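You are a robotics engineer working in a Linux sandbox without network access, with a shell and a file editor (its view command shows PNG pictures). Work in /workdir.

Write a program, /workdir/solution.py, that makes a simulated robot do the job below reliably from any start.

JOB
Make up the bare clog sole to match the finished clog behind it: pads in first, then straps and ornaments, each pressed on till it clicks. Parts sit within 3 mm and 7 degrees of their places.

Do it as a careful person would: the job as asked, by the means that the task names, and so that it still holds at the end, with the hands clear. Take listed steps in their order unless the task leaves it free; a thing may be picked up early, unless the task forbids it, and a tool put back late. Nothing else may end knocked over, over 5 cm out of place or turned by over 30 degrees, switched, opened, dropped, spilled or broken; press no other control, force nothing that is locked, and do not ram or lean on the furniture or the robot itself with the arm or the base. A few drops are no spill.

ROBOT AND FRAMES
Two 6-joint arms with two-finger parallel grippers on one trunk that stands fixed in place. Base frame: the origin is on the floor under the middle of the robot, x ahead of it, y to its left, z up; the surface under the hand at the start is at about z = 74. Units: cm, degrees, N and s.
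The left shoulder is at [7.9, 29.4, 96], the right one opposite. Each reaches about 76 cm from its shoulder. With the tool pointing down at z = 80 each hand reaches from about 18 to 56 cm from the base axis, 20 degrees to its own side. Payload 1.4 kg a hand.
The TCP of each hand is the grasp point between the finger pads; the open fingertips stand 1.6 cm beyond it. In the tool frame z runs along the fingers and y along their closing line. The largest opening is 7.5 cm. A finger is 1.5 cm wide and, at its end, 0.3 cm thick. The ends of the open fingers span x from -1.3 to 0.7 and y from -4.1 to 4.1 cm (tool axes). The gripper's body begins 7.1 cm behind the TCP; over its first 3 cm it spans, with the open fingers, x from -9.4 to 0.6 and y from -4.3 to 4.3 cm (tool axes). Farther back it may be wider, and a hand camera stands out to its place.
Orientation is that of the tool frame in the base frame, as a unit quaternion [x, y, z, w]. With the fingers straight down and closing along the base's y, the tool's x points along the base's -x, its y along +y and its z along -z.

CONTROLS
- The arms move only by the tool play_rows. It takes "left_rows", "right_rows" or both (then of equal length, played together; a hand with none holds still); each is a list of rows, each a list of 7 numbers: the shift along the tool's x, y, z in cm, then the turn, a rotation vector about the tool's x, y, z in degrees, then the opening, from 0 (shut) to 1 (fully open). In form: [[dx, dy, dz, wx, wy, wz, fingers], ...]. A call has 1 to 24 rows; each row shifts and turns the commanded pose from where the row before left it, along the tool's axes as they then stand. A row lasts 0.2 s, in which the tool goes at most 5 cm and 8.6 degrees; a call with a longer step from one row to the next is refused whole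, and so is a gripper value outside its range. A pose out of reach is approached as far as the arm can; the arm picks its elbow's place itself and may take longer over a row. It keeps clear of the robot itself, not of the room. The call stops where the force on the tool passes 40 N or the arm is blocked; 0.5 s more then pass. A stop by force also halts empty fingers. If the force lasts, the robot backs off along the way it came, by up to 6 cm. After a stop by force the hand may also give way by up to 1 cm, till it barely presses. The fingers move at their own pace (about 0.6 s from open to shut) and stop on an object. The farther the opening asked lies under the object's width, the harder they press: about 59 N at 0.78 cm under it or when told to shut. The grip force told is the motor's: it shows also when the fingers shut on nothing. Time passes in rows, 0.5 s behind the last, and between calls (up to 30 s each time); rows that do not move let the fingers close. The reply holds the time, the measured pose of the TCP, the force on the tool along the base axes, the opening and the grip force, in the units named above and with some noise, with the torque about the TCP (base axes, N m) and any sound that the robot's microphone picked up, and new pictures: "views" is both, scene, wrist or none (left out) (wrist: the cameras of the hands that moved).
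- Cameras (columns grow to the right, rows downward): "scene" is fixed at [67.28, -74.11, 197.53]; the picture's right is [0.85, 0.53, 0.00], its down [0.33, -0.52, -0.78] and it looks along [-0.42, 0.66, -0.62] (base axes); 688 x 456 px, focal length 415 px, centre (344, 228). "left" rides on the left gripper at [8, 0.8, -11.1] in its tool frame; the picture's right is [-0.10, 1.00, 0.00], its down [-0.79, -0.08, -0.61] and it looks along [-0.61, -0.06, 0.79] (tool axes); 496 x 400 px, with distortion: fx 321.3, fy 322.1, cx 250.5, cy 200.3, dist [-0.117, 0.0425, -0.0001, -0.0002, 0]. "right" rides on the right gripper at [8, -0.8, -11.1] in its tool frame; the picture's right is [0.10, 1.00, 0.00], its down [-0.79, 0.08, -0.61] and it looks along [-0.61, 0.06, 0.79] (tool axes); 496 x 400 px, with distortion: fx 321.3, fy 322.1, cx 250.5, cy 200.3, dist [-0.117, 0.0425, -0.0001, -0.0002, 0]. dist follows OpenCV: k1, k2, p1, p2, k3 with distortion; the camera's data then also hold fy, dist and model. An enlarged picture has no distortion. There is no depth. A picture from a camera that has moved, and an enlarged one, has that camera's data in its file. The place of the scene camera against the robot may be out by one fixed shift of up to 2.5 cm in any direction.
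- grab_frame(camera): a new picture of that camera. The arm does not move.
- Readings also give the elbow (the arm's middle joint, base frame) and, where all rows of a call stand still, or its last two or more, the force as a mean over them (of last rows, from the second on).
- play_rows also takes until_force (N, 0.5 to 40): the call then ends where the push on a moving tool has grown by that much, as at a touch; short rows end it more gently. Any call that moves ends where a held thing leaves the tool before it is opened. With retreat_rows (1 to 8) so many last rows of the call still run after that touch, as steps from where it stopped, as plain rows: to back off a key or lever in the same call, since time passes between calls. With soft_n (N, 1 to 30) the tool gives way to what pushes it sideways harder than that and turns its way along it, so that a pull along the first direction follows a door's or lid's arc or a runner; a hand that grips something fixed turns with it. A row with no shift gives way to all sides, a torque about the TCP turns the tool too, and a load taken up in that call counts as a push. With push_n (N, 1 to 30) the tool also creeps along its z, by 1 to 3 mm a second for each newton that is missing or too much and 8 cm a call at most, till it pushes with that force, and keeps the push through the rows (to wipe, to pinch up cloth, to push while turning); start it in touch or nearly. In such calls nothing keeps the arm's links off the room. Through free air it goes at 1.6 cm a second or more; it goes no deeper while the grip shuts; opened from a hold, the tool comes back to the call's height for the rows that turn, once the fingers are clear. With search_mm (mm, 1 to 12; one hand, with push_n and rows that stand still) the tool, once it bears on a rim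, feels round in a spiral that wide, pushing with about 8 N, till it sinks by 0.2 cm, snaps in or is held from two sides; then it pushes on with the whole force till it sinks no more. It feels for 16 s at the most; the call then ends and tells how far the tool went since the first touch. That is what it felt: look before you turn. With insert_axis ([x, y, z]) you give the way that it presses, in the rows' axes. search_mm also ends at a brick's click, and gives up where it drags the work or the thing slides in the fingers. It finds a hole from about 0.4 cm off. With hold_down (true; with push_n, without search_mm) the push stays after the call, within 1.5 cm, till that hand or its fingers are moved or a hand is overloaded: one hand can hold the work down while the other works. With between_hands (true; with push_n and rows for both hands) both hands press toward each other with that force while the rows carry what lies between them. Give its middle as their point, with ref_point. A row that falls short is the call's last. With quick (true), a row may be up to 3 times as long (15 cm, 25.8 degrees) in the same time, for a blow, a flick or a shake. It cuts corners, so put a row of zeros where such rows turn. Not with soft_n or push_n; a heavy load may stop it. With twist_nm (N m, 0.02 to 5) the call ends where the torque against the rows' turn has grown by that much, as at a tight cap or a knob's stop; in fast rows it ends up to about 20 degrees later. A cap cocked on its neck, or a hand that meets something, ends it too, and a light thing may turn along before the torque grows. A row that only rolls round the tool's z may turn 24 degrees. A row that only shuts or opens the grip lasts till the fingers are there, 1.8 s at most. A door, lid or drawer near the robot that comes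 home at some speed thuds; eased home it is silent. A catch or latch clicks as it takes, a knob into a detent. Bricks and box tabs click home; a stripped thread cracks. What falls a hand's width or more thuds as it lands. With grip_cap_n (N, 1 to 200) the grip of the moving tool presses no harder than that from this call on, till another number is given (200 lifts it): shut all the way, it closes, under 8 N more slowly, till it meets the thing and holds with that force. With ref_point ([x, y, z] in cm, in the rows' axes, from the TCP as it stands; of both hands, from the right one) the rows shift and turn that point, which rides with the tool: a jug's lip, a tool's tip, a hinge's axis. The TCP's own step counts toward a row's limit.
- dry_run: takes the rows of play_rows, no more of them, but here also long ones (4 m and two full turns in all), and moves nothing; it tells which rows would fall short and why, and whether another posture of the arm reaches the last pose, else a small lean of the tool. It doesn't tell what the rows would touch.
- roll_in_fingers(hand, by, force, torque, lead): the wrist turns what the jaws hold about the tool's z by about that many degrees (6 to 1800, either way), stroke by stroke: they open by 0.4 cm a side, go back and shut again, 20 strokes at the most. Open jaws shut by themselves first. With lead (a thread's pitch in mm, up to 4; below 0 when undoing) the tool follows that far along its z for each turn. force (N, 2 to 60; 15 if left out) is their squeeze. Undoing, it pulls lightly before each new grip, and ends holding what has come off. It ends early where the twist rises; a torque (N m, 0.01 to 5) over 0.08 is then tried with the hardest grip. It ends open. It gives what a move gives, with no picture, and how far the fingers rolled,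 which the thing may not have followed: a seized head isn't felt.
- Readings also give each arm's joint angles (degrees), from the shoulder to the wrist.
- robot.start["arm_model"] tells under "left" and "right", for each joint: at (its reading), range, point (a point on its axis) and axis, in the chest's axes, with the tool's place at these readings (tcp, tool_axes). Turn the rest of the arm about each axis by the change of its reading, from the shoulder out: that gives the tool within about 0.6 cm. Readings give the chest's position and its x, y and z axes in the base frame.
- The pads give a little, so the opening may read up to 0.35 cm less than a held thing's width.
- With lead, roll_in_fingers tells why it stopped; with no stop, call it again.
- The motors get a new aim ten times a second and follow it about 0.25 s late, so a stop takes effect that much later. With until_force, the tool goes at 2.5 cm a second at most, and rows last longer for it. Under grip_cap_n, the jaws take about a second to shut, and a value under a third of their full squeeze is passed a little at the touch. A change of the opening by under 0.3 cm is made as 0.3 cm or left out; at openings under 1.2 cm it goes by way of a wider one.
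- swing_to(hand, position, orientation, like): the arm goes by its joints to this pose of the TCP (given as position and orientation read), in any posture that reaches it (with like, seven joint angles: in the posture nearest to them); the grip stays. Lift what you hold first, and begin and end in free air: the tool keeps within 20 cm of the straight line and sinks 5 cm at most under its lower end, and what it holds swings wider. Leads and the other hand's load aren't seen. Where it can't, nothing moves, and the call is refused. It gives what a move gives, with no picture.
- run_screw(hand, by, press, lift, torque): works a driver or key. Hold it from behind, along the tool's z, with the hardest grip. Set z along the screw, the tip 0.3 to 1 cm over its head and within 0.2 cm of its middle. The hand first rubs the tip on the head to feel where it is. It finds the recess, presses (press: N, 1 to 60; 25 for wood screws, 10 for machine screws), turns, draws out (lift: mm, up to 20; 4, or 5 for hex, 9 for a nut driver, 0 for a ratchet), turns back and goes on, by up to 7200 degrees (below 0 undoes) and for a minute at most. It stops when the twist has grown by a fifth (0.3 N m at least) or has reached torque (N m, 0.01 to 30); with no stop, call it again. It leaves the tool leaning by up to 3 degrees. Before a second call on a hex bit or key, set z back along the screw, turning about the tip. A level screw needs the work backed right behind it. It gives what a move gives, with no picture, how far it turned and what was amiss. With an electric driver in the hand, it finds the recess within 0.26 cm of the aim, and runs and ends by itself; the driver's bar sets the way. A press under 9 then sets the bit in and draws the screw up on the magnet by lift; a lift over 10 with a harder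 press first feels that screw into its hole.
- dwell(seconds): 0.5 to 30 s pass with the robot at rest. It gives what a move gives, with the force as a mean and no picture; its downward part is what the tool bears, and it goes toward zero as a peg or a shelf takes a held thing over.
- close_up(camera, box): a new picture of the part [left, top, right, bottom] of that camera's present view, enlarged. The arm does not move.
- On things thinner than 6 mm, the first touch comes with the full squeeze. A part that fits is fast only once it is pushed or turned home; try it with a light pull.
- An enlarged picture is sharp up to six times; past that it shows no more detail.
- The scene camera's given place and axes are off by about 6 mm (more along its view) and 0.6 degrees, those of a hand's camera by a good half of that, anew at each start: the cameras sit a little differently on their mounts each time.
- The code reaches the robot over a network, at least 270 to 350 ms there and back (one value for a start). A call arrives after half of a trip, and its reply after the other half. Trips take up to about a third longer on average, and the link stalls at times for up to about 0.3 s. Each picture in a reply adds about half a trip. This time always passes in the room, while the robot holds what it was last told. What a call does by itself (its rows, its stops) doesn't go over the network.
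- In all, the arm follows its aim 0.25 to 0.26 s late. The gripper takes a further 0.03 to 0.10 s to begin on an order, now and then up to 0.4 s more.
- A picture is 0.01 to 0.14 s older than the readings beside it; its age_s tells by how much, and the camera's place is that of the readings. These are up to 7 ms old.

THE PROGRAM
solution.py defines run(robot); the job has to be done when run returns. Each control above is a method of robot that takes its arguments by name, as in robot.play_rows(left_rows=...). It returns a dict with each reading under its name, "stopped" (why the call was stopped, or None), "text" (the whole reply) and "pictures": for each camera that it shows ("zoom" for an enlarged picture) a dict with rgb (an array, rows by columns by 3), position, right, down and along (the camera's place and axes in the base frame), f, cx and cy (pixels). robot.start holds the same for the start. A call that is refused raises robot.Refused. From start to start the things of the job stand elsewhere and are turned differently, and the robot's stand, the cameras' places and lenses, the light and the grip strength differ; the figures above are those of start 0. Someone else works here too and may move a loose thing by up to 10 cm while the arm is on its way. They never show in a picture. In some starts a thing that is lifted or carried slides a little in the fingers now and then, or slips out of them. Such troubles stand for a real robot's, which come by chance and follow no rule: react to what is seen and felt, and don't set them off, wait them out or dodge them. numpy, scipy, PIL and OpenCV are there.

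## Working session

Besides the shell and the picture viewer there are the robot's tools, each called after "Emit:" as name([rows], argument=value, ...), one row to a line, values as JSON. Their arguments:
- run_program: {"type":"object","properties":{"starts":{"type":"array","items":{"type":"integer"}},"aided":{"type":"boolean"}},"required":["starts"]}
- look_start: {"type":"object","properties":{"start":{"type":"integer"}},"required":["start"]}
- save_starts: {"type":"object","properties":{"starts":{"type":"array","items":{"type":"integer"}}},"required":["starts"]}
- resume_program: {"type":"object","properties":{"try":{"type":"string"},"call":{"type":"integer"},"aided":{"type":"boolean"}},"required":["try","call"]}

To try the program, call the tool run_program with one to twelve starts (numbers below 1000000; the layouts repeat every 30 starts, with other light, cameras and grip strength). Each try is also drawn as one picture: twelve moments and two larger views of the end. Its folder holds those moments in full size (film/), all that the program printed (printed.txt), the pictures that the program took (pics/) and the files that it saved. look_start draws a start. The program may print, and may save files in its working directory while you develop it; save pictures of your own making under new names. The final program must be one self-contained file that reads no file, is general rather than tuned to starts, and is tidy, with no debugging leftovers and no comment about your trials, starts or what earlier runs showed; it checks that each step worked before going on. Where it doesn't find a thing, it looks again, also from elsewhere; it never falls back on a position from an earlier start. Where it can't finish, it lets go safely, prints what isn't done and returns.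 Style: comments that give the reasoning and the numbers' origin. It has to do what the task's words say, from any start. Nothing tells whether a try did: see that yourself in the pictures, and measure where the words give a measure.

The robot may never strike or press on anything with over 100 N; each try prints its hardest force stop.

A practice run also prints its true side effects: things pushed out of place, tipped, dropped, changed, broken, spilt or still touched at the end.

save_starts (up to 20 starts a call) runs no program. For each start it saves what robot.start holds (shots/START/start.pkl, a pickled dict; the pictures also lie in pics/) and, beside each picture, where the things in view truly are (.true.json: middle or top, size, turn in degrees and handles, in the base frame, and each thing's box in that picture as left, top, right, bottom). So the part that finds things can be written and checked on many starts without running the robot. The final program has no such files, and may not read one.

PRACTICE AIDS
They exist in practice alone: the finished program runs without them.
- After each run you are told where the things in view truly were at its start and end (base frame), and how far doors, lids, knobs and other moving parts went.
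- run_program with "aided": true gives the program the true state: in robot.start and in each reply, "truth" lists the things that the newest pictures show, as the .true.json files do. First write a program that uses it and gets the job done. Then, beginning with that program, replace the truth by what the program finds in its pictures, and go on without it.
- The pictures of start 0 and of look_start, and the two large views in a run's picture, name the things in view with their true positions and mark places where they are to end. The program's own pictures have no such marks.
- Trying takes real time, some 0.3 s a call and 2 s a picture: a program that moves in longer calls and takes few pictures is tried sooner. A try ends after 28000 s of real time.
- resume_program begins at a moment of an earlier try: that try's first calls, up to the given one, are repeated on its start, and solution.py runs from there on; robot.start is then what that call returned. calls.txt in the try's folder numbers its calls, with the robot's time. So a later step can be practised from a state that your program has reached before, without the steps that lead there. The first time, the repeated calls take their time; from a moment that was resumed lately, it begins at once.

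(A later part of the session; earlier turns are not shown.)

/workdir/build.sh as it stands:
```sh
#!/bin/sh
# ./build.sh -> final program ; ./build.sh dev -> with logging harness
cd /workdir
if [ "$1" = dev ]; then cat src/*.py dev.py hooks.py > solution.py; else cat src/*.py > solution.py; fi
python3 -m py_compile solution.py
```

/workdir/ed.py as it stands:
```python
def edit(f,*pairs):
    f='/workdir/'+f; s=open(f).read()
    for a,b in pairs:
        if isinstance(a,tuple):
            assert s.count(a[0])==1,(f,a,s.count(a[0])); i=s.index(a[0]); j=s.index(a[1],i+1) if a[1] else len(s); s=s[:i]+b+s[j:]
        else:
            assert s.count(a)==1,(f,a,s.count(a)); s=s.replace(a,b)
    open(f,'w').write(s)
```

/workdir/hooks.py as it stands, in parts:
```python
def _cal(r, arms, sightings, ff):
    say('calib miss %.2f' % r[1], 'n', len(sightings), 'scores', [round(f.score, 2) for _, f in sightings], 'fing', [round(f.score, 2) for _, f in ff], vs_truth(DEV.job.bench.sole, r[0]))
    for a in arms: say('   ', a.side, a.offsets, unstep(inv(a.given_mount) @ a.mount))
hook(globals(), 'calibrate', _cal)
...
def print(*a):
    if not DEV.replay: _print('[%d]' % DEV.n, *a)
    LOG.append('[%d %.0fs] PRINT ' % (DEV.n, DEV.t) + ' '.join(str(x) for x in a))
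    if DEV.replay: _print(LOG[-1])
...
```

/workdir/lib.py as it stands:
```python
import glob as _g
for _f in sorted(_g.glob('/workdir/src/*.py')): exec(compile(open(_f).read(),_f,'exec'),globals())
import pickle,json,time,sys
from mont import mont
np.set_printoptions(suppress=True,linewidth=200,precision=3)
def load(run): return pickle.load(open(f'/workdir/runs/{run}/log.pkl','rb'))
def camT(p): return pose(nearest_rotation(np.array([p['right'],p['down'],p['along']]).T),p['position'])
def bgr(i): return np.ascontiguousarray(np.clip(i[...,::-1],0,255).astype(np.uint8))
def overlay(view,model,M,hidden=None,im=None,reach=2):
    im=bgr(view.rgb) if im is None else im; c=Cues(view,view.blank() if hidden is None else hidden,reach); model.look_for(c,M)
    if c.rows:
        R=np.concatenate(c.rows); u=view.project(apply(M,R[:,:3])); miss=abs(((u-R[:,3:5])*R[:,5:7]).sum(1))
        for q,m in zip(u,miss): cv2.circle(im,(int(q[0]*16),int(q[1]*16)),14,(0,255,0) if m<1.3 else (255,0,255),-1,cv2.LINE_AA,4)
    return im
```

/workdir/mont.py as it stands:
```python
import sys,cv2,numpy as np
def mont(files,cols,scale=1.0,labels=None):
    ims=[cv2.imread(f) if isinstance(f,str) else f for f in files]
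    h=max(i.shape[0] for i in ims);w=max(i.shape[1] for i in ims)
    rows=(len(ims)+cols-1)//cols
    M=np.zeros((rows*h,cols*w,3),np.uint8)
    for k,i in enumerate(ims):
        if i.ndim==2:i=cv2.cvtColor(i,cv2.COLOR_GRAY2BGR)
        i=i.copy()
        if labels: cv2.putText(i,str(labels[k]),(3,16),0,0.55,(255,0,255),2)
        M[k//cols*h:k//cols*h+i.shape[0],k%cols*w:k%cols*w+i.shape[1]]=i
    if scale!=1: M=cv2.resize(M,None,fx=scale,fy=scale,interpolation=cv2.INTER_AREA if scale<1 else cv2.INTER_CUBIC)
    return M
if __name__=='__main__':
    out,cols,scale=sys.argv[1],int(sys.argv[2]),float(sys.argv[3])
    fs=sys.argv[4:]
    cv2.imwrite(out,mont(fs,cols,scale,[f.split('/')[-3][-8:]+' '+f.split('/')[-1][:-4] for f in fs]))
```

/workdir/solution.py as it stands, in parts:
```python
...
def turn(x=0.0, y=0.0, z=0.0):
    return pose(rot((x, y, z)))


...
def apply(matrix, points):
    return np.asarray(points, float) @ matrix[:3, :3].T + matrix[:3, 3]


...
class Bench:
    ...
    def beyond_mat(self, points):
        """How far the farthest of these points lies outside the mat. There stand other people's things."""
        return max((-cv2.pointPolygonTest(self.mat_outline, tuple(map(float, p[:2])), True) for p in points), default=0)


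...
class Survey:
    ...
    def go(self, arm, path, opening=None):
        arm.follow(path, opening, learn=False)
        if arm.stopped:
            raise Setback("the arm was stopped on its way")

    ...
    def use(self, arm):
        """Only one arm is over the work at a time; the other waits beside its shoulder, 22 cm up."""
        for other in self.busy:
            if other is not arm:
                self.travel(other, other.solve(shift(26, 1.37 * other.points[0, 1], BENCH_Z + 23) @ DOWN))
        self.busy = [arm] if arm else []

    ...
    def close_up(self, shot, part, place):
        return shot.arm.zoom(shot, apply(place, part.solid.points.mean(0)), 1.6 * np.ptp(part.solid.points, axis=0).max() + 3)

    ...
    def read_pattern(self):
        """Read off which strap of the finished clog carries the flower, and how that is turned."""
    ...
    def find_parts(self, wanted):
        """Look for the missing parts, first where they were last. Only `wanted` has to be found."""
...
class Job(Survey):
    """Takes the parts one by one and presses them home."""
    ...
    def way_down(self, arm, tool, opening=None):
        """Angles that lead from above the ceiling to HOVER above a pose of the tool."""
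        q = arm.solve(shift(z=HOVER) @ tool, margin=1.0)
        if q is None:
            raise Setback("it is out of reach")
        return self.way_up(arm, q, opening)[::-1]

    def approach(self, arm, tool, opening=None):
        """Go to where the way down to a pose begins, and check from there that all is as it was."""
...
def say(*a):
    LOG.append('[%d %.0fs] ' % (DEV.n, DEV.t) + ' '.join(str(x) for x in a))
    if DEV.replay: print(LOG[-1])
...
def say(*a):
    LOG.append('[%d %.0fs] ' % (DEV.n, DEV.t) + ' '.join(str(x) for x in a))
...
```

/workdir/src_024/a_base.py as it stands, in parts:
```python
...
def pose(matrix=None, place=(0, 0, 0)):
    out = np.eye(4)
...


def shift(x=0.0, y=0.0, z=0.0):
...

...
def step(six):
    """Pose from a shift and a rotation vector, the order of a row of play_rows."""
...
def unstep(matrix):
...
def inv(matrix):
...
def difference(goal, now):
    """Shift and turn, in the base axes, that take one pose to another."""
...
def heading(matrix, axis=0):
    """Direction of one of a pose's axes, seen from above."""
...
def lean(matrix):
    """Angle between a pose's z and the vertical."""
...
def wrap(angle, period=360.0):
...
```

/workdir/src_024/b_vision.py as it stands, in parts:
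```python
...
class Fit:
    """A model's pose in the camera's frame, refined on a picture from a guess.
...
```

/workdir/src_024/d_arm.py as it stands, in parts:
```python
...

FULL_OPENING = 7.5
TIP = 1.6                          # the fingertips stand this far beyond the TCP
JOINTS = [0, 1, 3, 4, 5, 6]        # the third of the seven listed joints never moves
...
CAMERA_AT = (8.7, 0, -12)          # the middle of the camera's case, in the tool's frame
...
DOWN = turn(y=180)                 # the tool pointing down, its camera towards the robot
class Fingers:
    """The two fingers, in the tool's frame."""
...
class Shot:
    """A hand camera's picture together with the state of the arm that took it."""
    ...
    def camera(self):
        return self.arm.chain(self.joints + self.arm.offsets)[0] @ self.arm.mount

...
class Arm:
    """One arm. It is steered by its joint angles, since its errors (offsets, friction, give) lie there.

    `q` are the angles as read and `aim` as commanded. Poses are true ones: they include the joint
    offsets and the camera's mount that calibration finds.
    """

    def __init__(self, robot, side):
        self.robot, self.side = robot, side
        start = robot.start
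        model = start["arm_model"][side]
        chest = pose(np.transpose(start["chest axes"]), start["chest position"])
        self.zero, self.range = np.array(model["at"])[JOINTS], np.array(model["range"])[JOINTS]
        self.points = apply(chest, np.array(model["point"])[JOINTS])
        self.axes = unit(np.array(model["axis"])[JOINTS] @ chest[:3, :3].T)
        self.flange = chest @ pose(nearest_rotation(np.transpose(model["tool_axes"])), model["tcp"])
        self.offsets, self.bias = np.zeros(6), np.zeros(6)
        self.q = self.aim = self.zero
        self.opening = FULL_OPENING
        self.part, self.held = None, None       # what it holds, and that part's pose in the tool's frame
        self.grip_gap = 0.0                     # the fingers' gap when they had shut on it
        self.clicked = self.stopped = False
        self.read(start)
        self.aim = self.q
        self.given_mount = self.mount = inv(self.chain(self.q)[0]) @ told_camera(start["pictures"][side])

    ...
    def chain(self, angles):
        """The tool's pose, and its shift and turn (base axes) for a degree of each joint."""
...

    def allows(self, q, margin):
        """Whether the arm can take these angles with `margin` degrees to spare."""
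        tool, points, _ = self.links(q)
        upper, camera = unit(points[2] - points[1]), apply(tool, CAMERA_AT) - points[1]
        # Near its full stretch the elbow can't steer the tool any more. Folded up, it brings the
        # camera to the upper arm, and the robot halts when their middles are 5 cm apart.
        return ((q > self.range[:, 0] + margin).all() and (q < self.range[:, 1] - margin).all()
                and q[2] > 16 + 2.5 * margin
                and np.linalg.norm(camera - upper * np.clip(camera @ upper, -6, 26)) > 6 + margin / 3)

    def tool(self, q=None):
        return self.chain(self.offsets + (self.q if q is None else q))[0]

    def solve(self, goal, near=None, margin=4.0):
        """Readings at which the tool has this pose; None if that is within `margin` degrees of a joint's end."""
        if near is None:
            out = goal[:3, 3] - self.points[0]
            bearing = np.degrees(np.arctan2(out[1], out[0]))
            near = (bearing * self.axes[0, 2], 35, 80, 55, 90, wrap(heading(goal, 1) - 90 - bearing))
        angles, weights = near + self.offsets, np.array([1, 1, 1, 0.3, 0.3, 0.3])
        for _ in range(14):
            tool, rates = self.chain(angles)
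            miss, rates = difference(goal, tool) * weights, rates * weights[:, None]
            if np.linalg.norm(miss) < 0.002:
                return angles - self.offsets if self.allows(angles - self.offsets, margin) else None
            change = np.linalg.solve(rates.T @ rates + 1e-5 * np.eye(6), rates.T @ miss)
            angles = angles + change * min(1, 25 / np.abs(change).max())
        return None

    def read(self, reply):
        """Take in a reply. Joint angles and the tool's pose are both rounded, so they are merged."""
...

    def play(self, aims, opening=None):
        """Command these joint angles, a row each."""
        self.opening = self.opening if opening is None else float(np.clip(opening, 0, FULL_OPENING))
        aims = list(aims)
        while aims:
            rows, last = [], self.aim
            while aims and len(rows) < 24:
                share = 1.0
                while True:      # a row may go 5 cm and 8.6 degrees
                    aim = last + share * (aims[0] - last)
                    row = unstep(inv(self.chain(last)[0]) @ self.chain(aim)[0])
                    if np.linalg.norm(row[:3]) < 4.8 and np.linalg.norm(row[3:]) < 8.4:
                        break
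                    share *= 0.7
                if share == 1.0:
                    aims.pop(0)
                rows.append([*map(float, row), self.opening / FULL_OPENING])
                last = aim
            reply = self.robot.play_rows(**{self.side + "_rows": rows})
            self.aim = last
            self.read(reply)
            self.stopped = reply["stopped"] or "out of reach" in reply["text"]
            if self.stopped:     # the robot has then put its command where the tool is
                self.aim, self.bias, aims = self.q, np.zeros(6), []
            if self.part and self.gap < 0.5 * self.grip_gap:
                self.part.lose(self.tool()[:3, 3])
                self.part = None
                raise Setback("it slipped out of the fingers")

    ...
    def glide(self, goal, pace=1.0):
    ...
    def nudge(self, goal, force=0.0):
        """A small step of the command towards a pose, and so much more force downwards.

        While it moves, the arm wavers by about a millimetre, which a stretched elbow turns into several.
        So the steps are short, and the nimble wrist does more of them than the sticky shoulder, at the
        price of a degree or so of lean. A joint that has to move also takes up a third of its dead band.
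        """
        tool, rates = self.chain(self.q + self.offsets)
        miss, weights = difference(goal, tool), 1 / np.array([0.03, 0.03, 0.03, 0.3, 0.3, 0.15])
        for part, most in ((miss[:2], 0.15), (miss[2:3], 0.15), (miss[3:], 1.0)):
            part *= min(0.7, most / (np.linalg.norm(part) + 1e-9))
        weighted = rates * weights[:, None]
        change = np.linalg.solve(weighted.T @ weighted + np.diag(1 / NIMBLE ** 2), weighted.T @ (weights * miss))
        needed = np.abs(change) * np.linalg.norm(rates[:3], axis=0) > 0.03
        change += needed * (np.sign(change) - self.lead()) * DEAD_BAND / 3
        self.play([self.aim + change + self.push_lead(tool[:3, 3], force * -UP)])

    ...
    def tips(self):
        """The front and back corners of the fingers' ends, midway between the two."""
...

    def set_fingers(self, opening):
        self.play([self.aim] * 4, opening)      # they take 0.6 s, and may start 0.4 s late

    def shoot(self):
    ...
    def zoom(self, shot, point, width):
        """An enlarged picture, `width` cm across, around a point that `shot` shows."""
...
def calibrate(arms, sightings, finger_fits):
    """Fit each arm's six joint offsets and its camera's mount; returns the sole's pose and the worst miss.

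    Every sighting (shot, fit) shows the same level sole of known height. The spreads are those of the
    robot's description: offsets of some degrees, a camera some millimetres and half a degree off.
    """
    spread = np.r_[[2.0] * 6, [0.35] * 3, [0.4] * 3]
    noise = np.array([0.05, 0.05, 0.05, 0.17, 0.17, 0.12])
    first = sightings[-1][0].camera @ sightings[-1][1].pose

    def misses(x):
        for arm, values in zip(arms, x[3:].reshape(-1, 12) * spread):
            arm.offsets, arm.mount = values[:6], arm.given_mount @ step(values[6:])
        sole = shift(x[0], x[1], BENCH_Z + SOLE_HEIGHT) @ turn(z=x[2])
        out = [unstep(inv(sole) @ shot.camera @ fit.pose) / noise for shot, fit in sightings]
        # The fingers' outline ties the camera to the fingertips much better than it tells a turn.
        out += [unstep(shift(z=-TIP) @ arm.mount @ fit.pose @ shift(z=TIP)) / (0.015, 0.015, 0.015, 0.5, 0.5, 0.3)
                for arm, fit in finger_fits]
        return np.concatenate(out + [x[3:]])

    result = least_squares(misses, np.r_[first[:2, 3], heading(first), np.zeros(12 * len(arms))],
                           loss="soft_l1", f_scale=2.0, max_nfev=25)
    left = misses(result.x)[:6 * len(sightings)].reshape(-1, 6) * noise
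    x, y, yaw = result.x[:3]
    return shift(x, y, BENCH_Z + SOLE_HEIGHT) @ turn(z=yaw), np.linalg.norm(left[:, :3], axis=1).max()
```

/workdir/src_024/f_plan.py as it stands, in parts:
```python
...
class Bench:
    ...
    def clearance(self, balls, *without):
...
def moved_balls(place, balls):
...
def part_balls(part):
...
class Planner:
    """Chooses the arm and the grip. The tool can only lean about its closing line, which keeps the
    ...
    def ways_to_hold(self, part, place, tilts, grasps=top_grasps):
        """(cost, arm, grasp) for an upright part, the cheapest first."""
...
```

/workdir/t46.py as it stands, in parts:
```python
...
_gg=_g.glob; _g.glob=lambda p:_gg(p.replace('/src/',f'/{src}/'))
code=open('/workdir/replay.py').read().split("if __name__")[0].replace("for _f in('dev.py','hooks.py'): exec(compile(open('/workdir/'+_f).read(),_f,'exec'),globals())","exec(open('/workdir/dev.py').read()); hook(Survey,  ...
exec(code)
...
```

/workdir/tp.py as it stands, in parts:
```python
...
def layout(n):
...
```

```bash
cd /workdir && python3 - <<'EOF'
from ed import edit
edit('src/d_arm.py',
("""        return self.arm.chain(self.joints + self.arm.offsets)[0] @ self.arm.mount""","""        return self.arm.tool(self.joints) @ self.arm.mount"""),
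("""    `q` are the angles as read and `aim` as commanded. Poses are true ones: they include the joint
    offsets and the camera's mount that calibration finds.""","""    `q` are the angles as read and `aim` as commanded. Poses are true ones: they include the offsets
    of the joints and of the arm's foot, and the camera's mount, that calibration finds."""),
("""        self.offsets, self.bias = np.zeros(6), np.zeros(6)
""","""        self.offsets, self.foot, self.bias = np.zeros(6), np.zeros(3), np.zeros(6)
"""),
("""        self.aim = self.q
        self.given_mount""","""        self.aim = self.first = self.q
        self.given_mount"""),
("""    def allows(self, q, margin):""","""    def true_chain(self, q):
        tool, rates = self.chain(q + self.offsets)
        tool[:3, 3] += self.foot
        return tool, rates

    def correct(self, values):
        \"\"\"Take on six joint offsets, a step of the camera's mount, and how far off the TCP was read at the start.\"\"\"
        self.offsets, self.mount = values[:6], self.given_mount @ step(values[6:12])
        self.foot = values[12:] + (self.chain(self.first)[0] - self.chain(self.first + self.offsets)[0])[:3, 3]

    def allows(self, q, margin):"""),
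("""        return self.chain(self.offsets + (self.q if q is None else q))[0]""","""        return self.true_chain(self.q if q is None else q)[0]"""),
(("""        angles, weights = near + self.offsets""","""        return None

    def read"""),"""        q, weights = np.array(near), np.array([1, 1, 1, 0.3, 0.3, 0.3])
        for _ in range(14):
            tool, rates = self.true_chain(q)
            miss, rates = difference(goal, tool) * weights, rates * weights[:, None]
            if np.linalg.norm(miss) < 0.002:
                return q if self.allows(q, margin) else None
            change = np.linalg.solve(rates.T @ rates + 1e-5 * np.eye(6), rates.T @ miss)
            q = q + change * min(1, 25 / np.abs(change).max())
"""),
("""        tool, rates = self.chain(self.q + self.offsets)
        miss, weights""","""        tool, rates = self.true_chain(self.q)
        miss, weights"""),
("""        tool, rates = self.chain(self.q + self.offsets)
        moment""","""        tool, rates = self.true_chain(self.q)
        moment"""),
(("""    \"\"\"Fit each arm's six joint offsets""","""    noise = np.array([0.05"""),"""    \"\"\"Fit each arm's offsets and its camera's mount; returns the sole's pose and the worst miss.

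    Every sighting (shot, fit) shows the same level sole of known height. The spreads are those of the
    robot's description: a wrist some degrees off, a camera some millimetres and half a degree, and
    the fingertips some millimetres.
    \"\"\"
    spread = np.repeat([0.8, 2.5, 0.35, 0.4, 0.45], 3)
"""),
("""        for arm, values in zip(arms, x[3:].reshape(-1, 12) * spread):
            arm.offsets, arm.mount = values[:6], arm.given_mount @ step(values[6:])
""","""        for arm, values in zip(arms, x[3:].reshape(len(arms), -1) * spread):
            arm.correct(values)
"""),
("np.zeros(12 * len(arms))]","np.zeros(len(spread) * len(arms))]"),
)
edit('hooks.py',("a.offsets, unstep(inv(a.given_mount) @ a.mount))","a.offsets, a.foot, unstep(inv(a.given_mount) @ a.mount))"))
EOF
cat > t50.py <<'EOF'
"""new calibrate() on the first sightings only; check on the later ones and against the truth"""
from lib import *
np.set_printoptions(precision=2)
K=pickle.load(open('k.pkl','rb'))
class Rb: pass
class S:
    def __init__(s,arm,q): s.arm=arm; s.joints=q
    camera=Shot.camera
for name,k in K.items():
    r=Rb(); r.start=k['start']; arms={s:Arm(r,s) for s in('left','right')}
    def mk(d): f=Rb(); f.pose=d['fit']; return S(arms[d['side']],d['q']),f
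    D=[d for d in k['D'] if d['centre']==k['D'][0]['centre'] and d['load']<2.5]
    first={d['n']:d for d in D if d['n']<=k['cal']}.values(); FF=[]
    for s,p in k['FF']: f=Rb(); f.pose=p; FF.append((arms[s],f))
    t=time.time(); place,miss=calibrate(list(arms.values()),[mk(d) for d in first],FF)
    L=np.array([difference(s.camera@f.pose,place) for d in D if d['n']>k['cal'] for s,f in [mk(d)]]+[np.zeros(6)])
    print(name,len(first),'miss %.2f'%miss,'vs truth',place[:2,3]-D[0]['centre'][:2],'%.1f'%wrap(heading(place)-D[0]['yaw']),'later',len(L)-1,np.sqrt((L**2).mean(0)),'%.1fs'%(time.time()-t))
EOF
python3 t50.py
```

```text
024_start13 14 miss 0.12 vs truth [0.01 0.35] 1.1 later 6 [0.04 0.05 0.07 0.07 0.07 0.13] 1.3s
024_start19 15 miss 0.10 vs truth [ 0.38 -0.37] -0.4 later 0 [0. 0. 0. 0. 0. 0.] 1.3s
024_start21 15 miss 0.14 vs truth [0.27 0.44] -0.1 later 4 [0.71 0.31 0.21 0.11 0.09 0.03] 1.5s
024_start25 15 miss 0.16 vs truth [0.2  0.87] 0.2 later 16 [0.07 0.07 0.06 0.08 0.14 0.06] 1.4s
021_start19 15 miss 0.13 vs truth [ 0.36 -0.33] -0.4 later 0 [0. 0. 0. 0. 0. 0.] 1.6s
021_start21 15 miss 0.16 vs truth [0.3  0.44] -0.0 later 26 [0.18 0.12 0.1  0.18 0.18 0.19] 1.7s
021_start24 15 miss 0.18 vs truth [0.03 0.13] 0.0 later 14 [0.09 0.04 0.04 0.05 0.13 0.06] 1.6s
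021_start25 15 miss 0.19 vs truth [0.24 0.92] 0.2 later 5 [0.05 0.05 0.04 0.04 0.09 0.05] 1.3s
020_start0 15 miss 0.23 vs truth [ 0.12 -0.25] 0.5 later 0 [0. 0. 0. 0. 0. 0.] 1.4s
020_start2 15 miss 0.09 vs truth [0.28 0.29] 1.0 later 0 [0. 0. 0. 0. 0. 0.] 1.4s
020_start3 14 miss 0.40 vs truth [0.8 0.1] 0.5 later 0 [0. 0. 0. 0. 0. 0.] 2.0s
```

```bash
cd /workdir && (timeout 560 python3 tp.py 8 13 19 21 22 24 25 2>&1 | cut -c1-220); grep -n "def far_grasps" -A22 src_021/f_plan.py
```

```text
8 sole [47. 16.] -90 lo:L23(87) ro:L36(127) ye:L16(81) re:L46>L0(60) bl:L0>R46>L0(66) br:L0(62) br:L0(57) fl:L0(67) 13s
13 sole [59.  8.] -94 lo:R41(44) ro:R36>L23(55) ye:L16>L36(45) re:L48>L36(58) bl:L30(53) br:L30(53) br:R36(57) fl:L36(46) 11s
19 sole [54.  8.] -86 lo:dragR47>R41(70) ro:R8>L8(55) ye:L30(51) re:L23(50) bl:L16(45) br:L23(64) br:L30(55) fl:L23(49) 9s
21 sole [59. 18.] -107 lo:L41(93) ro:dragR41>L41(89) ye:L36(84) re:L30(75) bl:L23(59) br:L23(56) br:L23(57) fl:L16(51) 7s
22 sole [48. 16.] -86 lo:L16(83) ro:R36>L0(89) ye:L16(74) re:L23(92) bl:L46>L0(63) br:L30(107) br:L0(60) fl:R8>L0(60) 11s
24 sole [55.  6.] -96 lo:R30(48) ro:R30>L16(54) ye:L41>L30(45) re:L30(58) bl:L23(51) br:L23(50) br:R23(51) fl:R30(51) 9s
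25 sole [54. 15.] -84 lo:L30(78) ro:dragR47>L36(108) ye:L23(54) re:L8>R46>L23(66) bl:L16(61) br:R0>L0(53) br:L23(53) ? 16s
121:def far_grasps(part, tilt):
122-    """Grips that only have to bring a part nearer: from any side, and up to 0.8 short of its middle."""
123-    if isinstance(part, Strap):
124-        return [Grasp(shift(y=-0.8) @ grasp.tool, grasp.width) for grasp in top_grasps(part, tilt)]
125-    grasps, tool = [], grip_from_above(tilt, 0.2, (0, part.height))
126-    for spin in range(0, part.symmetry, 10):
127-        points, outward = (k @ rot((0, 0, spin)) for k in part.rim)
128-        for short in (0, 0.4, 0.8):
129-            between = np.flatnonzero(np.abs(points[:, 0] + short) < 0.6)      # the fingers bear over 1.2 cm
130-            a, b = between[points[between, 1].argmax()], between[points[between, 1].argmin()]
131-            line = unit(points[a] - points[b])
132-            if min(outward[a] @ line, -outward[b] @ line) > np.cos(np.radians(20)):      # or it would squirt out
133-                middle = shift(-short, (points[a, 1] + points[b, 1]) / 2)
134-                grasps.append(Grasp(turn(z=spin) @ middle @ tool, points[a, 1] - points[b, 1]))
135-    return grasps
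136-
137-
138-def leg_grasp(strap, side, facing, tilt):
139-    """The grip on the straight part of one leg of a lying strap."""
140-    tool = shift(1.2, side * strap.half_span) @ turn(z=facing) @ grip_from_above(tilt, 1.0, (0, 2))
141-    return Grasp(inv(LYING) @ tool, 0.4)
142-
143-
```

```bash
cd /workdir && cat > t51.py <<'EOF'
exec(open('t50.py').read().split("for name,k")[0])
name=sys.argv[1]; k=K[name]
r=Rb(); r.start=k['start']; arms={s:Arm(r,s) for s in('left','right')}
def mk(d): f=Rb(); f.pose=d['fit']; return S(arms[d['side']],d['q']),f
D=[d for d in k['D'] if d['centre']==k['D'][0]['centre'] and d['load']<2.5]
first=list({d['n']:d for d in D if d['n']<=k['cal']}.values()); FF=[]
for s,p in k['FF']: f=Rb(); f.pose=p; FF.append((arms[s],f))
for ff in (FF,[]):
    place,miss=calibrate(list(arms.values()),[mk(d) for d in first],ff)
    for d in first: s,f=mk(d); print(d['n'],d['side'],d['q'].round(),difference(s.camera@f.pose,place))
    for a,f in FF: print(a.side,a.offsets,a.foot,unstep(inv(a.given_mount)@a.mount),unstep(shift(z=-TIP) @ a.mount @ f.pose @ shift(z=TIP)))
EOF
python3 t51.py 020_start3; grep calib runs/020_start3/log.txt
```

```text
3 left [25. 38. 59. 84. 90. -0.] [ 0.04  0.11 -0.02 -0.29 -0.07  0.06]
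5 left [14. 26. 78. 69. 90. -0.] [-0.02  0.02  0.01 -0.23 -0.02  0.04]
7 left [14. 23. 83. 65. 89. 49.] [-0.13 -0.01 -0.06 -0.07 -0.23  0.03]
9 left [ 29.   2. 118.  39. 107.  88.] [-0.04 -0.08 -0.02  0.13 -0.16  0.11]
11 left [ 38.  11. 105.  52. 117.  34.] [ 0.02  0.03  0.05 -0.19  0.09 -0.03]
13 left [ -8.  15. 103.  48.  64. -33.] [-0.05  0.01 -0.06  0.03  0.05  0.02]
15 left [  4.  12. 102.  49.  74. -87.] [ 0.11 -0.11  0.09  0.26  0.25 -0.14]
17 left [ 16.  28.  72.  71.  90. -45.] [ 0.04  0.01  0.02  0.04  0.14 -0.1 ]
23 right [48. 51. 44. 61. 89. -1.] [-0.05  0.07 -0.01 -0.05 -0.25 -0.17]
29 right [ 30.  42.  64.  51.  62. -27.] [-0.32  0.2   0.03 -0.08 -0.58 -0.  ]
31 right [ 62.  47.  58.  50. 117.  -1.] [-0.1   0.13  0.06 -0.03 -0.02 -0.37]
33 right [ 55.  43.  60.  52. 106.  83.] [ 0.21 -0.32  0.07  0.48  0.57  0.11]
35 right [46. 49. 44. 63. 90. 45.] [ 0.09 -0.09 -0.09  0.15  0.23  0.15]
37 right [45. 49. 44. 63. 90. 44.] [ 0.07 -0.08 -0.07  0.07  0.24  0.13]
left [-0.29  0.24 -0.16 -2.26  1.57 -1.83] [-0.52 -0.93  0.49] [ 0.19  0.26 -0.59 -0.67 -0.8   0.49] [-0.01 -0.09 -0.    0.18 -0.59  0.94]
right [-0.54  1.05 -0.45 -2.69 -1.54 -4.83] [-0.96 -0.8   0.63] [-0.02  0.01  0.6   0.75 -0.1  -0.06] [ 0.11 -0.01 -0.01  0.24  0.8   0.19]
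3 left [25. 38. 59. 84. 90. -0.] [ 0.02  0.09  0.   -0.11 -0.12  0.04]
5 left [14. 26. 78. 69. 90. -0.] [ 0.01 -0.02  0.   -0.08 -0.03  0.04]
7 left [14. 23. 83. 65. 89. 49.] [-0.01 -0.   -0.04 -0.02  0.    0.01]
9 left [ 29.   2. 118.  39. 107.  88.] [ 0.03 -0.02 -0.   -0.02  0.12  0.07]
11 left [ 38.  11. 105.  52. 117.  34.] [ 0.02 -0.   -0.01 -0.14  0.1   0.02]
13 left [ -8.  15. 103.  48.  64. -33.] [-0.05  0.02 -0.01  0.12  0.06  0.05]
15 left [  4.  12. 102.  49.  74. -87.] [-0.01 -0.04  0.06  0.1   0.04 -0.14]
17 left [ 16.  28.  72.  71.  90. -45.] [-0.02 -0.01 -0.    0.08 -0.07 -0.11]
23 right [48. 51. 44. 61. 89. -1.] [ 0.09 -0.08  0.01  0.14 -0.08 -0.06]
29 right [ 30.  42.  64.  51.  62. -27.] [-0.06  0.01 -0.06  0.3  -0.13  0.04]
31 right [ 62.  47.  58.  50. 117.  -1.] [-0.03  0.05  0.06  0.    0.11  0.  ]
33 right [ 55.  43.  60.  52. 106.  83.] [ 0.05 -0.    0.06 -0.05  0.3  -0.06]
35 right [46. 49. 44. 63. 90. 45.] [-0.01  0.   -0.05  0.02  0.07  0.05]
37 right [45. 49. 44. 63. 90. 44.] [-0.03  0.01 -0.02 -0.05  0.08  0.03]
left [ 0.06  0.23 -0.01 -2.41  1.47 -2.3 ] [-0.76 -0.97  0.42] [-0.24  0.43 -0.63 -0.58 -0.11  0.08] [-0.08 -0.36 -0.12 -0.12 -0.53  0.19]
right [-0.56  0.72 -0.03 -2.2  -1.56 -4.77] [-0.54 -0.45  0.23] [-0.16 -0.16 -0.34  0.1   0.05 -0.03] [ 0.68 -0.16 -0.73  0.05  0.17  0.12]
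[38 64s] calib miss 0.17 n 14 scores [1.0, 1.0, 1.0, 1.0, 0.98, 0.95, 0.98, 1.0, 0.99, 0.97, 0.97, 1.0, 1.0, 1.0] fing [0.9, 0.89] vs truth [1.01 0.17 0.  ] yaw -82.6/-83.0 tilt 0
```

```bash
cd /workdir && cat > t52.py <<'EOF'
from lib import *
np.set_printoptions(precision=2)
class Rb: pass
def dec(r): return {**r,'pictures':{k:{**p,'rgb':cv2.imdecode(p['rgb'],1)} for k,p in r['pictures'].items()}}
ims=[];labs=[]
for run in sys.argv[1:]:
    R=pickle.load(open(f'runs/{run}/replies.pkl','rb')); r=Rb(); r.start=dec(R[0][2]); arms={s:Arm(r,s) for s in('left','right')}
    for i,(nm,kw,d) in enumerate(R[:60]):
        if nm=='play_rows':
            a=arms['left' if 'left_rows' in kw else 'right']; a.read(d)
        if nm=='close_up' and a.gap>7:
            tool, spread = inv(a.mount), (0.4, 0.4, 0.4, 0.3, 0.3, 0.3)
            shot=Shot(a,dec(R[i-1][2])['pictures'][a.side]); zoom=Shot(a,dec(d)['pictures']['zoom'])
            fit = Fit(shot.fingers, shot.view, tool, tool, spread, (14, 10, 6, 4, 3, 2)); f2=Fit(zoom.fingers, zoom.view, tool, tool, spread, (4, 3, 2), start=fit.pose)
            print(run,i,a.side,a.gap,unstep(a.given_mount),'|',unstep(a.mount@fit.pose),'%.2f'%fit.score,unstep(a.mount@f2.pose),'%.2f'%f2.score)
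            if run==sys.argv[1]: ims+=[overlay(shot.view,shot.fingers,fit.pose),overlay(zoom.view,shot.fingers,f2.pose)]; labs+=[i-1,i]
cv2.imwrite('v/a.png',mont(ims,2,1,labs))
EOF
python3 t52.py 020_start3 020_start0 020_start2 021_start21 024_start25 024_start13 024_start19 021_start24
```

```text
020_start3 20 left 7.5 [  8.16   0.8  -11.03 -28.47 -31.36  91.73] | [ 0.08  0.26  0.89  0.07  0.02 -0.06] 0.97 [ 0.07  0.27  0.94  0.03  0.14 -0.17] 0.90
020_start3 38 right 7.45 [  7.95  -0.84 -11.15 -30.64 -27.75  81.08] | [-0.32  0.25  0.04  0.24 -0.22 -0.14] 0.92 [-0.34  0.26  0.08  0.26 -0.13 -0.06] 0.89
020_start0 20 left 7.46 [  7.97   0.78 -11.05 -28.44 -31.39  91.8 ] | [-0.22  0.15 -0.01  0.08 -0.14 -0.06] 0.98 [-0.23  0.16  0.01 -0.   -0.08 -0.19] 0.90
020_start0 38 right 7.49 [  8.05  -0.72 -11.13 -30.53 -27.71  81.12] | [-0.04  0.28  0.01 -0.04 -0.19  0.01] 0.97 [-0.05  0.29  0.02 -0.05 -0.02  0.13] 0.91
020_start2 20 left 7.47 [  8.05   0.75 -11.1  -28.61 -31.45  91.73] | [-0.14 -0.15  0.6  -0.17 -0.13  0.09] 0.98 [-0.16 -0.14  0.64 -0.24 -0.1   0.08] 0.91
020_start2 38 right 7.47 [  7.99  -0.77 -11.1  -30.69 -27.79  81.06] | [ 0.36  0.07 -0.56  0.07 -0.21 -0.01] 0.95 [ 0.36  0.09 -0.54  0.04  0.01  0.16] 0.89
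021_start21 20 left 7.49 [  8.05   0.87 -11.05 -28.43 -31.31  91.84] | [ 0.09  0.39  0.07 -0.16 -0.17  0.08] 0.94 [ 0.08  0.4   0.11 -0.23 -0.13 -0.  ] 0.87
021_start21 42 right 7.46 [  8.14  -0.81 -11.11 -30.54 -27.68  81.17] | [ 0.69  0.11 -0.27  0.06 -0.19 -0.04] 0.97 [ 0.68  0.12 -0.23 -0.    0.06  0.06] 0.84
024_start25 22 left 7.49 [  8.04   0.71 -11.05 -28.42 -31.38  91.66] | [-0.15  0.03  0.09  0.08 -0.15 -0.05] 0.96 [-0.16  0.04  0.12  0.01 -0.02 -0.16] 0.90
024_start25 40 right 7.46 [  7.99  -0.75 -11.12 -30.55 -27.73  81.  ] | [-0.42 -0.42  0.39  0.23 -0.11 -0.11] 0.97 [-0.44 -0.41  0.43  0.3  -0.15 -0.06] 0.92
024_start13 20 left 7.5 [  8.08   0.7  -11.04 -28.4  -31.41  91.84] | [-0.06  0.01  0.49 -0.12 -0.06  0.06] 0.91 [-0.07  0.02  0.55 -0.12  0.02  0.06] 0.88
024_start13 42 right 7.5 [  7.93  -0.76 -11.14 -30.54 -27.76  81.16] | [ 0.46  0.14 -0.4  -0.04 -0.17  0.05] 0.96 [ 0.45  0.15 -0.41 -0.08  0.04  0.17] 0.93
024_start19 32 left 7.46 [  8.04   0.7  -11.05 -28.3  -31.48  91.82] | [ 0.25 -0.17 -0.05 -0.03 -0.06  0.02] 0.96 [ 0.25 -0.16 -0.03 -0.08  0.08 -0.03] 0.92
024_start19 52 right 7.49 [  7.99  -0.73 -11.15 -30.43 -27.81  81.15] | [-0.41 -0.38 -0.    0.23 -0.16 -0.11] 0.99 [-0.42 -0.37  0.02  0.29 -0.14 -0.05] 0.90
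021_start24 20 left 7.5 [  8.1    0.86 -11.04 -28.41 -31.36  91.79] | [ 0.   -0.08 -0.22  0.16 -0.17 -0.06] 0.95 [-0.01 -0.08 -0.19  0.11 -0.07 -0.21] 0.91
021_start24 38 right 7.5 [  8.07  -0.86 -11.11 -30.53 -27.71  81.1 ] | [ 0.1  -0.51 -0.45  0.03 -0.02  0.06] 0.99 [ 0.09 -0.5  -0.4   0.06  0.09  0.15] 0.91
```

View /workdir/v/a.png

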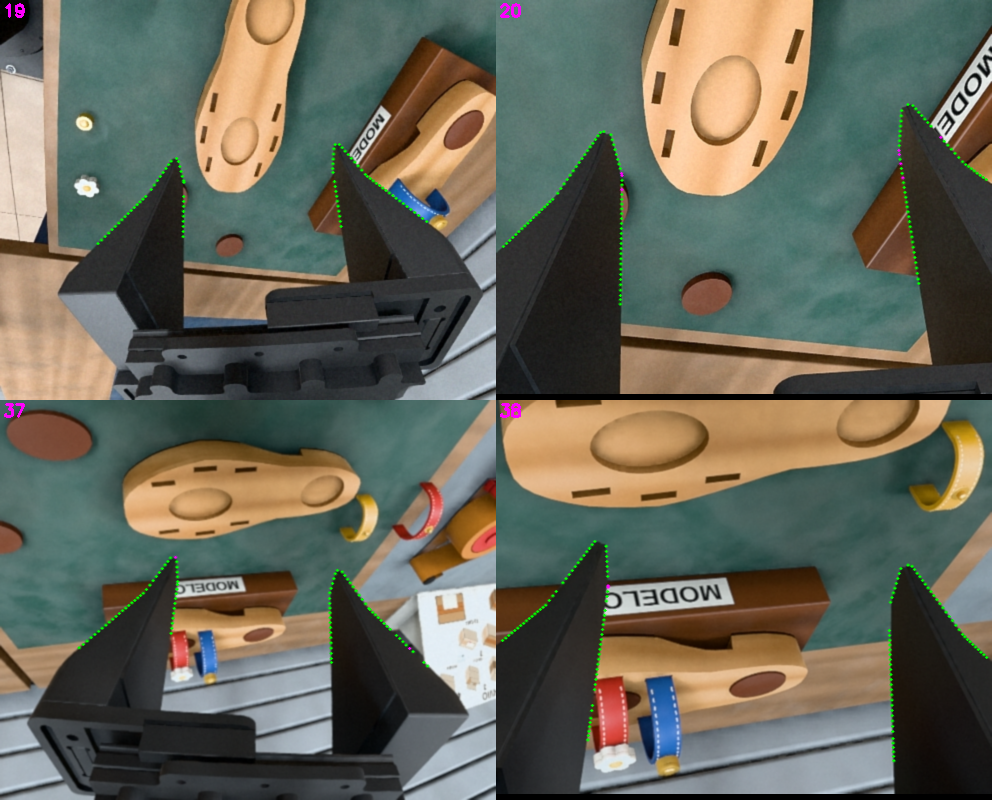

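```bash
cd /workdir && cat > t53.py <<'EOF'
from tp import *
for n in range(30):
    arms,b=layout(n); P=Planner(arms,b)
    for p in b.pads+b.ornaments:
        if p.pose is None: continue
        info=[]
        for a in arms:
            d=(p.pose[:3,3]-a.points[0])[:2]; info.append((np.linalg.norm(d),a,wrap(heading(p.pose)-np.degrees(np.arctan2(d[1],d[0])),180)))
        r,a,off=min(info,key=lambda i:i[0])
        if r<57: continue
        w=P.ways_to_hold(p,p.pose,P.TILTS+(44,))
        print(n,p.name,p.pose[:2,3].round(1),'r %.1f'%r,a.side,'major off radial %.0f'%off,'other r %.1f'%max(i[0] for i in info),'gap %.1f'%b.clearance(moved_balls(p.pose,part_balls(p)),p),[('%.1f'%c,a.side[0],round(180-lean(g.tool)),g.width,round(a.solve(p.pose@g.tool)[2])) for c,a,g in w[:3]])
EOF
python3 t53.py
```

```text
0 round pad [58.7 -0.8] r 60.3 right major off radial 14 other r 61.0 gap 5.8 [('2.9', 'r', 36, 4.2, 60), ('3.2', 'r', 41, 4.2, 70), ('3.3', 'l', 36, 5.0, 54)]
4 round pad [57.9 -6. ] r 57.2 right major off radial 44 other r 63.2 gap 6.7 [('3.4', 'l', 41, 5.0, 54), ('3.6', 'l', 44, 5.0, 61), ('3.9', 'r', 36, 5.0, 59)]
8 round pad [61.2  0.3] r 62.7 left major off radial -83 other r 63.0 gap 3.3 [('4.0', 'l', 36, 5.0, 45), ('7.4', 'r', 44, 4.2, 40), ('10.7', 'r', 41, 4.2, 29)]
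13 round pad [65.2 -9.7] r 62.6 right major off radial 87 other r 71.3 gap 3.2 [('3.4', 'r', 41, 5.0, 60), ('3.5', 'r', 44, 5.0, 66), ('3.8', 'r', 36, 5.0, 46)]
15 round pad [60.7 -5.8] r 59.8 right major off radial 66 other r 65.4 gap 7.8 [('3.3', 'r', 36, 5.0, 58), ('3.6', 'r', 41, 5.0, 68), ('3.8', 'r', 44, 5.0, 73)]
18 round pad [ 62.7 -18.8] r 57.8 right major off radial 80 other r 74.8 gap 8.1 [('2.8', 'r', 30, 5.0, 60), ('3.1', 'r', 36, 5.0, 73), ('3.4', 'r', 41, 5.0, 81)]
19 long pad [65.2  3.1] r 65.0 left major off radial -56 other r 67.8 gap 4.0 []
21 round pad [64.6 -2.9] r 64.6 right major off radial 34 other r 67.2 gap 7.4 [('11.9', 'r', 44, 4.2, 33)]
22 round pad [59.7  0.7] r 61.2 left major off radial -20 other r 61.9 gap 4.7 [('3.3', 'l', 36, 4.2, 52), ('3.3', 'r', 36, 5.0, 50), ('3.4', 'r', 41, 5.0, 62)]
24 round pad [ 62.8 -17.1] r 58.3 right major off radial 53 other r 73.8 gap 5.6 [('3.6', 'r', 36, 5.0, 60), ('3.9', 'r', 30, 5.0, 47), ('4.0', 'r', 41, 5.0, 68)]
25 round pad [65.7  4.4] r 64.9 left major off radial 88 other r 68.9 gap 3.7 []
29 round pad [57.  -0.4] r 59.0 right major off radial 77 other r 59.4 gap 4.5 [('2.9', 'r', 30, 5.0, 53), ('3.1', 'r', 36, 5.0, 67), ('4.0', 'l', 41, 4.2, 57)]
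```

```bash
cd /workdir && for r in 021_start19 021_start25; do echo == $r; grep -vE "confirm|TEXT heard" runs/$r/log.txt | cut -c1-170 | sed -n '4,24p'; done; echo; grep -E "MOVE|PRINT" runs/021_start21/log.txt | head -8 | cut -c1-170; cat t42.py
```

```text
== 021_start19
[44 68s]     right [-1.41  0.32 -0.22  0.12  0.26 -0.53] [ 0.34 -0.27 -0.26  0.05  0.28  0.1 ]
[50 84s] PATTERN [79.86  9.12 80.96] -92.4 [('bra', 'blu', 0.0), ('bra', 'yel', 0.0), ('flo', 'red', -30.0)]
[67 100s] PRINT The long pad: no arm reaches it.
[67 100s] PRINT The long pad: no arm reaches it.
[67 100s] PRINT The long pad: no arm reaches it.
[67 100s] PRINT The long pad: no arm reaches it.
[67 100s] PRINT The long pad: no arm reaches it.
[67 100s] PRINT The long pad: no arm reaches it.
[67 100s] PRINT The long pad: no arm reaches it.
[67 100s] PRINT The long pad: no arm reaches it.
[67 100s] PRINT The long pad: no arm reaches it.
[67 100s] PRINT The long pad: no arm reaches it.
[67 100s] PRINT The long pad: no arm reaches it.
[67 100s] PRINT The long pad: no arm reaches it.
[67 100s] PRINT The long pad: no arm reaches it.
[67 100s] PRINT The long pad: no arm reaches it.
[67 100s] PRINT Stopped: the long pad could not be seated.
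[68 134s] PRINT Not done: long pad, round pad, yellow strap, red strap, blue strap, brass ornament, brass ornament, flower ornament.
== 021_start25
[42 65s]     right [ 2.9   0.32 -0.96 -3.04  1.48 -0.62] [ 0.37 -0.07 -0.59 -0.06  0.33  0.15]
[48 78s] PATTERN [77.39 18.8  81.57] -89.0 [('bra', 'blu', 0.0), ('bra', 'yel', 0.0), ('flo', 'red', -30.0)]
[67 99s] MOVE long pad [53.08 -2.23] lean 1 left tilt 23 width 6.2 home
[80 115s]   touch_down True load 3.4 
[80 115s]   felt z 74.18 seen 74.07
[94 129s]   held gap 6.04 [ 0.1  -0.01  0.07  0.09  0.89 -0.26] score 0.77 vs truth [0.7  1.9  0.19] yaw 79.4/-103.0 tilt 1
[98 134s]   held gap 6.04 [ 0.1  -0.01  0.1   0.13  0.23 -0.31] score 0.87 vs truth [ 0.11  2.06 -0.03] yaw 98.8/-84.0 tilt 1
[98 134s]   sole [53.76 16.89 77.43] -81.5 score 1.00 vs truth [-0.24  2.19  0.03] yaw -81.5/-84.0 tilt 0
[100 136s]   sole [53.63 17.02 77.44] -81.5 score 1.00 vs truth [-0.37  2.31  0.04] yaw -81.5/-84.0 tilt 0
[103 138s]   held gap 6.04 [ 0.09 -0.    0.11  0.15  0.28 -0.34] score 0.90 vs truth [ 0.1   2.2  -0.11] yaw 98.4/-84.0 tilt 1
[103 138s]   sole [53.73 16.95 77.38] -81.5 score 1.00 vs truth [-0.27  2.24 -0.02] yaw -81.5/-84.0 tilt 0
[103 138s]     off [-0.1  -0.18  1.41 -0.3   0.52 -0.13] load 2.2
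[104 140s]     off [-0.04 -0.08  1.07 -0.06  0.36 -0.16] load -0.1
[105 141s]     off [-0.04 -0.07  1.05 -0.04  0.35 -0.16] load 0.6
[106 142s]     off [ 0.04  0.05  0.73  0.31  0.14 -0.16] load 1.5
[107 143s]     off [ 0.12  0.    0.73  0.16 -0.06  0.03] load 1.1
[110 144s]   held gap 6.04 [ 0.1  -0.01  0.11  0.15  0.14 -0.21] score 0.94 vs truth [ 0.02  2.14 -0.12] yaw 98.5/-84.0 tilt 1
[110 144s]   sole [53.75 16.93 77.39] -81.5 score 0.99 vs truth [-0.25  2.22 -0.01] yaw -81.5/-84.0 tilt 0
[110 144s]     off [ 0.2   0.08  0.48  0.27 -0.36 -0.03] load 1.7
[111 146s]     off [ 0.18  0.05  0.51  0.21 -0.32 -0.03] load 0.8
[112 147s]     off [ 0.05 -0.1   0.38 -0.24  0.02  0.12] load 1.1

[96 144s] MOVE long pad [ 53.47 -12.13] lean 1 right tilt 7 width 4.0 to [48. -4.] lean 0
[145 205s] MOVE long pad [48.43 -3.69] lean 0 left tilt 23 width 6.2 home
[169 239s] PRINT The long pad: the fingers didn't shut on it as they should.
[173 243s] MOVE long pad [50.66 -6.83] lean 1 right tilt 1 width 4.0 to [40.  0.] lean 0
[234 319s] MOVE long pad [40.24  0.11] lean 0 left tilt 30 width 6.2 home
[312 409s] MOVE round pad [65.84 -5.73] lean 0 right tilt 41 width 4.344222466854362 to [52. -4.] lean 0
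[335 448s] PRINT The round pad: the fingers didn't shut on it as they should.
[339 452s] MOVE round pad [67.21 -4.04] lean 1 right tilt 45 width 4.668925682753099 to [52. -4.] lean 0
from tp import *
arms,b=layout(19); P=Planner(arms,b); b.pattern=[]; b.sole.put(shift(30,-30,77.4)); b.mat_outline=np.array([[[0,-90]],[[200,-90]],[[200,90]],[[0,90]]],np.float32)
for p in b.parts: p.pose=None
P.arms=arms[:1]
for p,tilts,g in ((b.straps[0],P.STRAP_TILTS[-4:],top_grasps),(b.straps[1],P.STRAP_TILTS[-4:]+(62,),top_grasps),(b.pads[0],(36,41,44),top_grasps),(b.pads[1],(36,41,44),top_grasps),(b.pads[1],P.DRAG_TILTS,fingertip_holds),(b.pads[0],P.DRAG_TILTS,fingertip_holds),(b.ornaments[0],(36,41,44),top_grasps),(b.ornaments[0],P.DRAG_TILTS,fingertip_holds)):
    out=[]
    for yaw in range(0,180 if p.symmetry==180 else 1,15):
        lo,hi,w=45,80,None
        for _ in range(7):
            r=(lo+hi)/2; W=P.ways_to_hold(p,shift(6,30)@turn(z=-10)@shift(r,0,74)@turn(z=yaw),tilts,g)
            if W: lo=r; w=W[0]
            else: hi=r
        out.append('%.1f(%.0f)'%(lo,180-lean(w[2].tool)) if w else '-')
    print(p.name,g.__name__,' '.join(out))
```

```bash
cd /workdir && python3 - <<'EOF'
from ed import edit
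edit('src/d_arm.py',
("""    def play(self, aims, opening=None):
        \"\"\"Command these joint angles, a row each.\"\"\"""","""    def play(self, aims, opening=None, **options):
        \"\"\"Command these joint angles, a row each.\"\"\""""),
("""self.robot.play_rows(**{self.side + "_rows": rows})""","""self.robot.play_rows(**{self.side + "_rows": rows}, **options)"""),
("""    def set_fingers(self, opening):
        self.play([self.aim] * 4, opening)      # they take 0.6 s, and may start 0.4 s late
""","""    def set_fingers(self, opening, squeeze=FULL_SQUEEZE):
        self.play([self.aim] * 5, opening, grip_cap_n=squeeze)      # they take up to 1 s, and may start 0.4 s late
"""),
("""FULL_OPENING = 7.5
""","""FULL_OPENING, FULL_SQUEEZE = 7.5, 200
"""),
)
EOF
cat > x10.py <<'EOF'
# experiment: how low does the camera hang?
def _exp(s):
    s.calibrate(); s.read_pattern()
    s.find_parts(s.bench.pads[0])
    for p in s.bench.parts: s.find_parts(p)
    arm=s.left; s.use(arm); b=s.bench
    for tilt in (52,58,64):
        best=None
        for x in range(50,76,2):
            for y in range(20,52,2):
                br=np.degrees(np.arctan2(y-30,x-6))
                tool=shift(x,y,74)@turn(z=br)@turn(y=-tilt)@DOWN; cam=apply(tool,CAMERA_AT); tool=shift(z=74+3.5-cam[2])@tool
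                q=arm.solve(tool)
                if q is None or b.beyond_mat([cam])>-2: continue
                g=b.clearance(moved_balls(tool,Fingers(.5).balls))
                if best is None or g>best[0]: best=(g,tool)
        g,tool=best; say('tilt',tilt,'gap',g,tool[:3,3])
        s.approach(arm,tool,.5); way=s.way_down(arm,tool); s.go(arm,way[1:] or way); arm.glide(tool)
        for k in range(30):
            arm.nudge(shift(z=-.3)@pose(tool,(*tool[:2,3],arm.tool()[2,3])))
            say('   cam z %.2f tips %.2f lean %.1f load %.1f'%(apply(arm.tool(),CAMERA_AT)[2]-74,arm.tips()[:,2].min()-74,180-lean(arm.tool()),arm.load))
            if arm.load>6: break
        im=arm.robot.close_up(camera='scene',box=[200,100,560,340])['pictures']['zoom']['rgb']; cv2.imwrite('cam%d.png'%tilt,im[...,::-1])
        arm.glide(shift(z=3)@tool)
Job.make_up_clog=_exp
EOF
./build.sh dev && cat x10.py >> solution.py
```

```text
(no output)
```

Emit:
run_program(starts=[19], aided=true)

```text
start 19: the program ran to its end; ended at 204 s after 151 calls; force stops 0; side effects: none; picture: runs/025_start19/film.png
truly, at the start (base frame, cm): bare clog sole middle [53.9, 8.4, 75.7], turned -86.0 degrees; round clog pad middle [51.4, -9.2, 74.4], turned -116.0 degrees; long clog pad middle [65.2, 3.1, 74.4], turned -80.0 degrees; yellow clog strap middle [61.7, 26.2, 76.2], turned -94.0 degrees; brass ornament middle [42.1, 3.2, 74.4], turned -84.0 degrees; red clog strap middle [61.4, 39.3, 76.8], turned -81.0 degrees; flower ornament middle [41.6, -7.5, 74.4], turned -78.0 degrees; blue clog strap middle [42.9, 21.1, 77.4], turned -125.0 degrees; brass ornament middle [45.2, -12.1, 74.4], turned -122.0 degrees; red tape gun middle [55.7, 54.2, 76.9],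 turned 5.0 degrees; knob rose middle [54.3, -42.0, 74.4], turned -90.0 degrees; small brown carton right bottom flap middle [44.1, 74.5, 74.4], turned to -0.0 degrees (shut 90.0, open 0.0); small brown carton back bottom flap middle [43.7, 78.0, 75.1], turned to 0.0 degrees (shut 90.0, open 0.0)
truly, at the end (base frame, cm): bare clog sole middle [53.9, 8.4, 75.7], turned -86.0 degrees; round clog pad middle [51.4, -9.2, 74.4], turned -116.0 degrees; long clog pad middle [65.2, 3.1, 74.4], turned -80.0 degrees; yellow clog strap middle [61.7, 26.2, 76.2], turned -94.0 degrees; red clog strap middle [61.4, 39.3, 76.8], turned -81.0 degrees; flower ornament middle [41.6, -7.5, 74.4], turned -78.0 degrees; blue clog strap middle [42.9, 21.1, 77.4], turned -125.0 degrees; brass ornament middle [45.2, -12.1, 74.4], turned -122.0 degrees; knob rose middle [54.3, -42.0, 74.4], turned -90.0 degrees; latch follower middle [54.3, -54.2, 75.1], turned -90.0 degrees; red tape gun middle [55.7, 54.2, 76.9], turned 5.0 degrees; latch bolt middle [60.4, -49.3, 74.9], turned -90.0 degrees
truly, parts that move: small brown carton right bottom flap turns from 90 (shut) to 0 (open) degrees: -0 at the start, -0 to -0 on the way, -0 at the end; small brown carton back bottom flap turns from 90 (shut) to 0 (open) degrees: 0 at the start, 0 to 0 on the way, 0 at the end
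[151] Not done: long pad, round pad, yellow strap, red strap, blue strap, brass ornament, brass ornament, flower ornament.
[151] cpu 9
```

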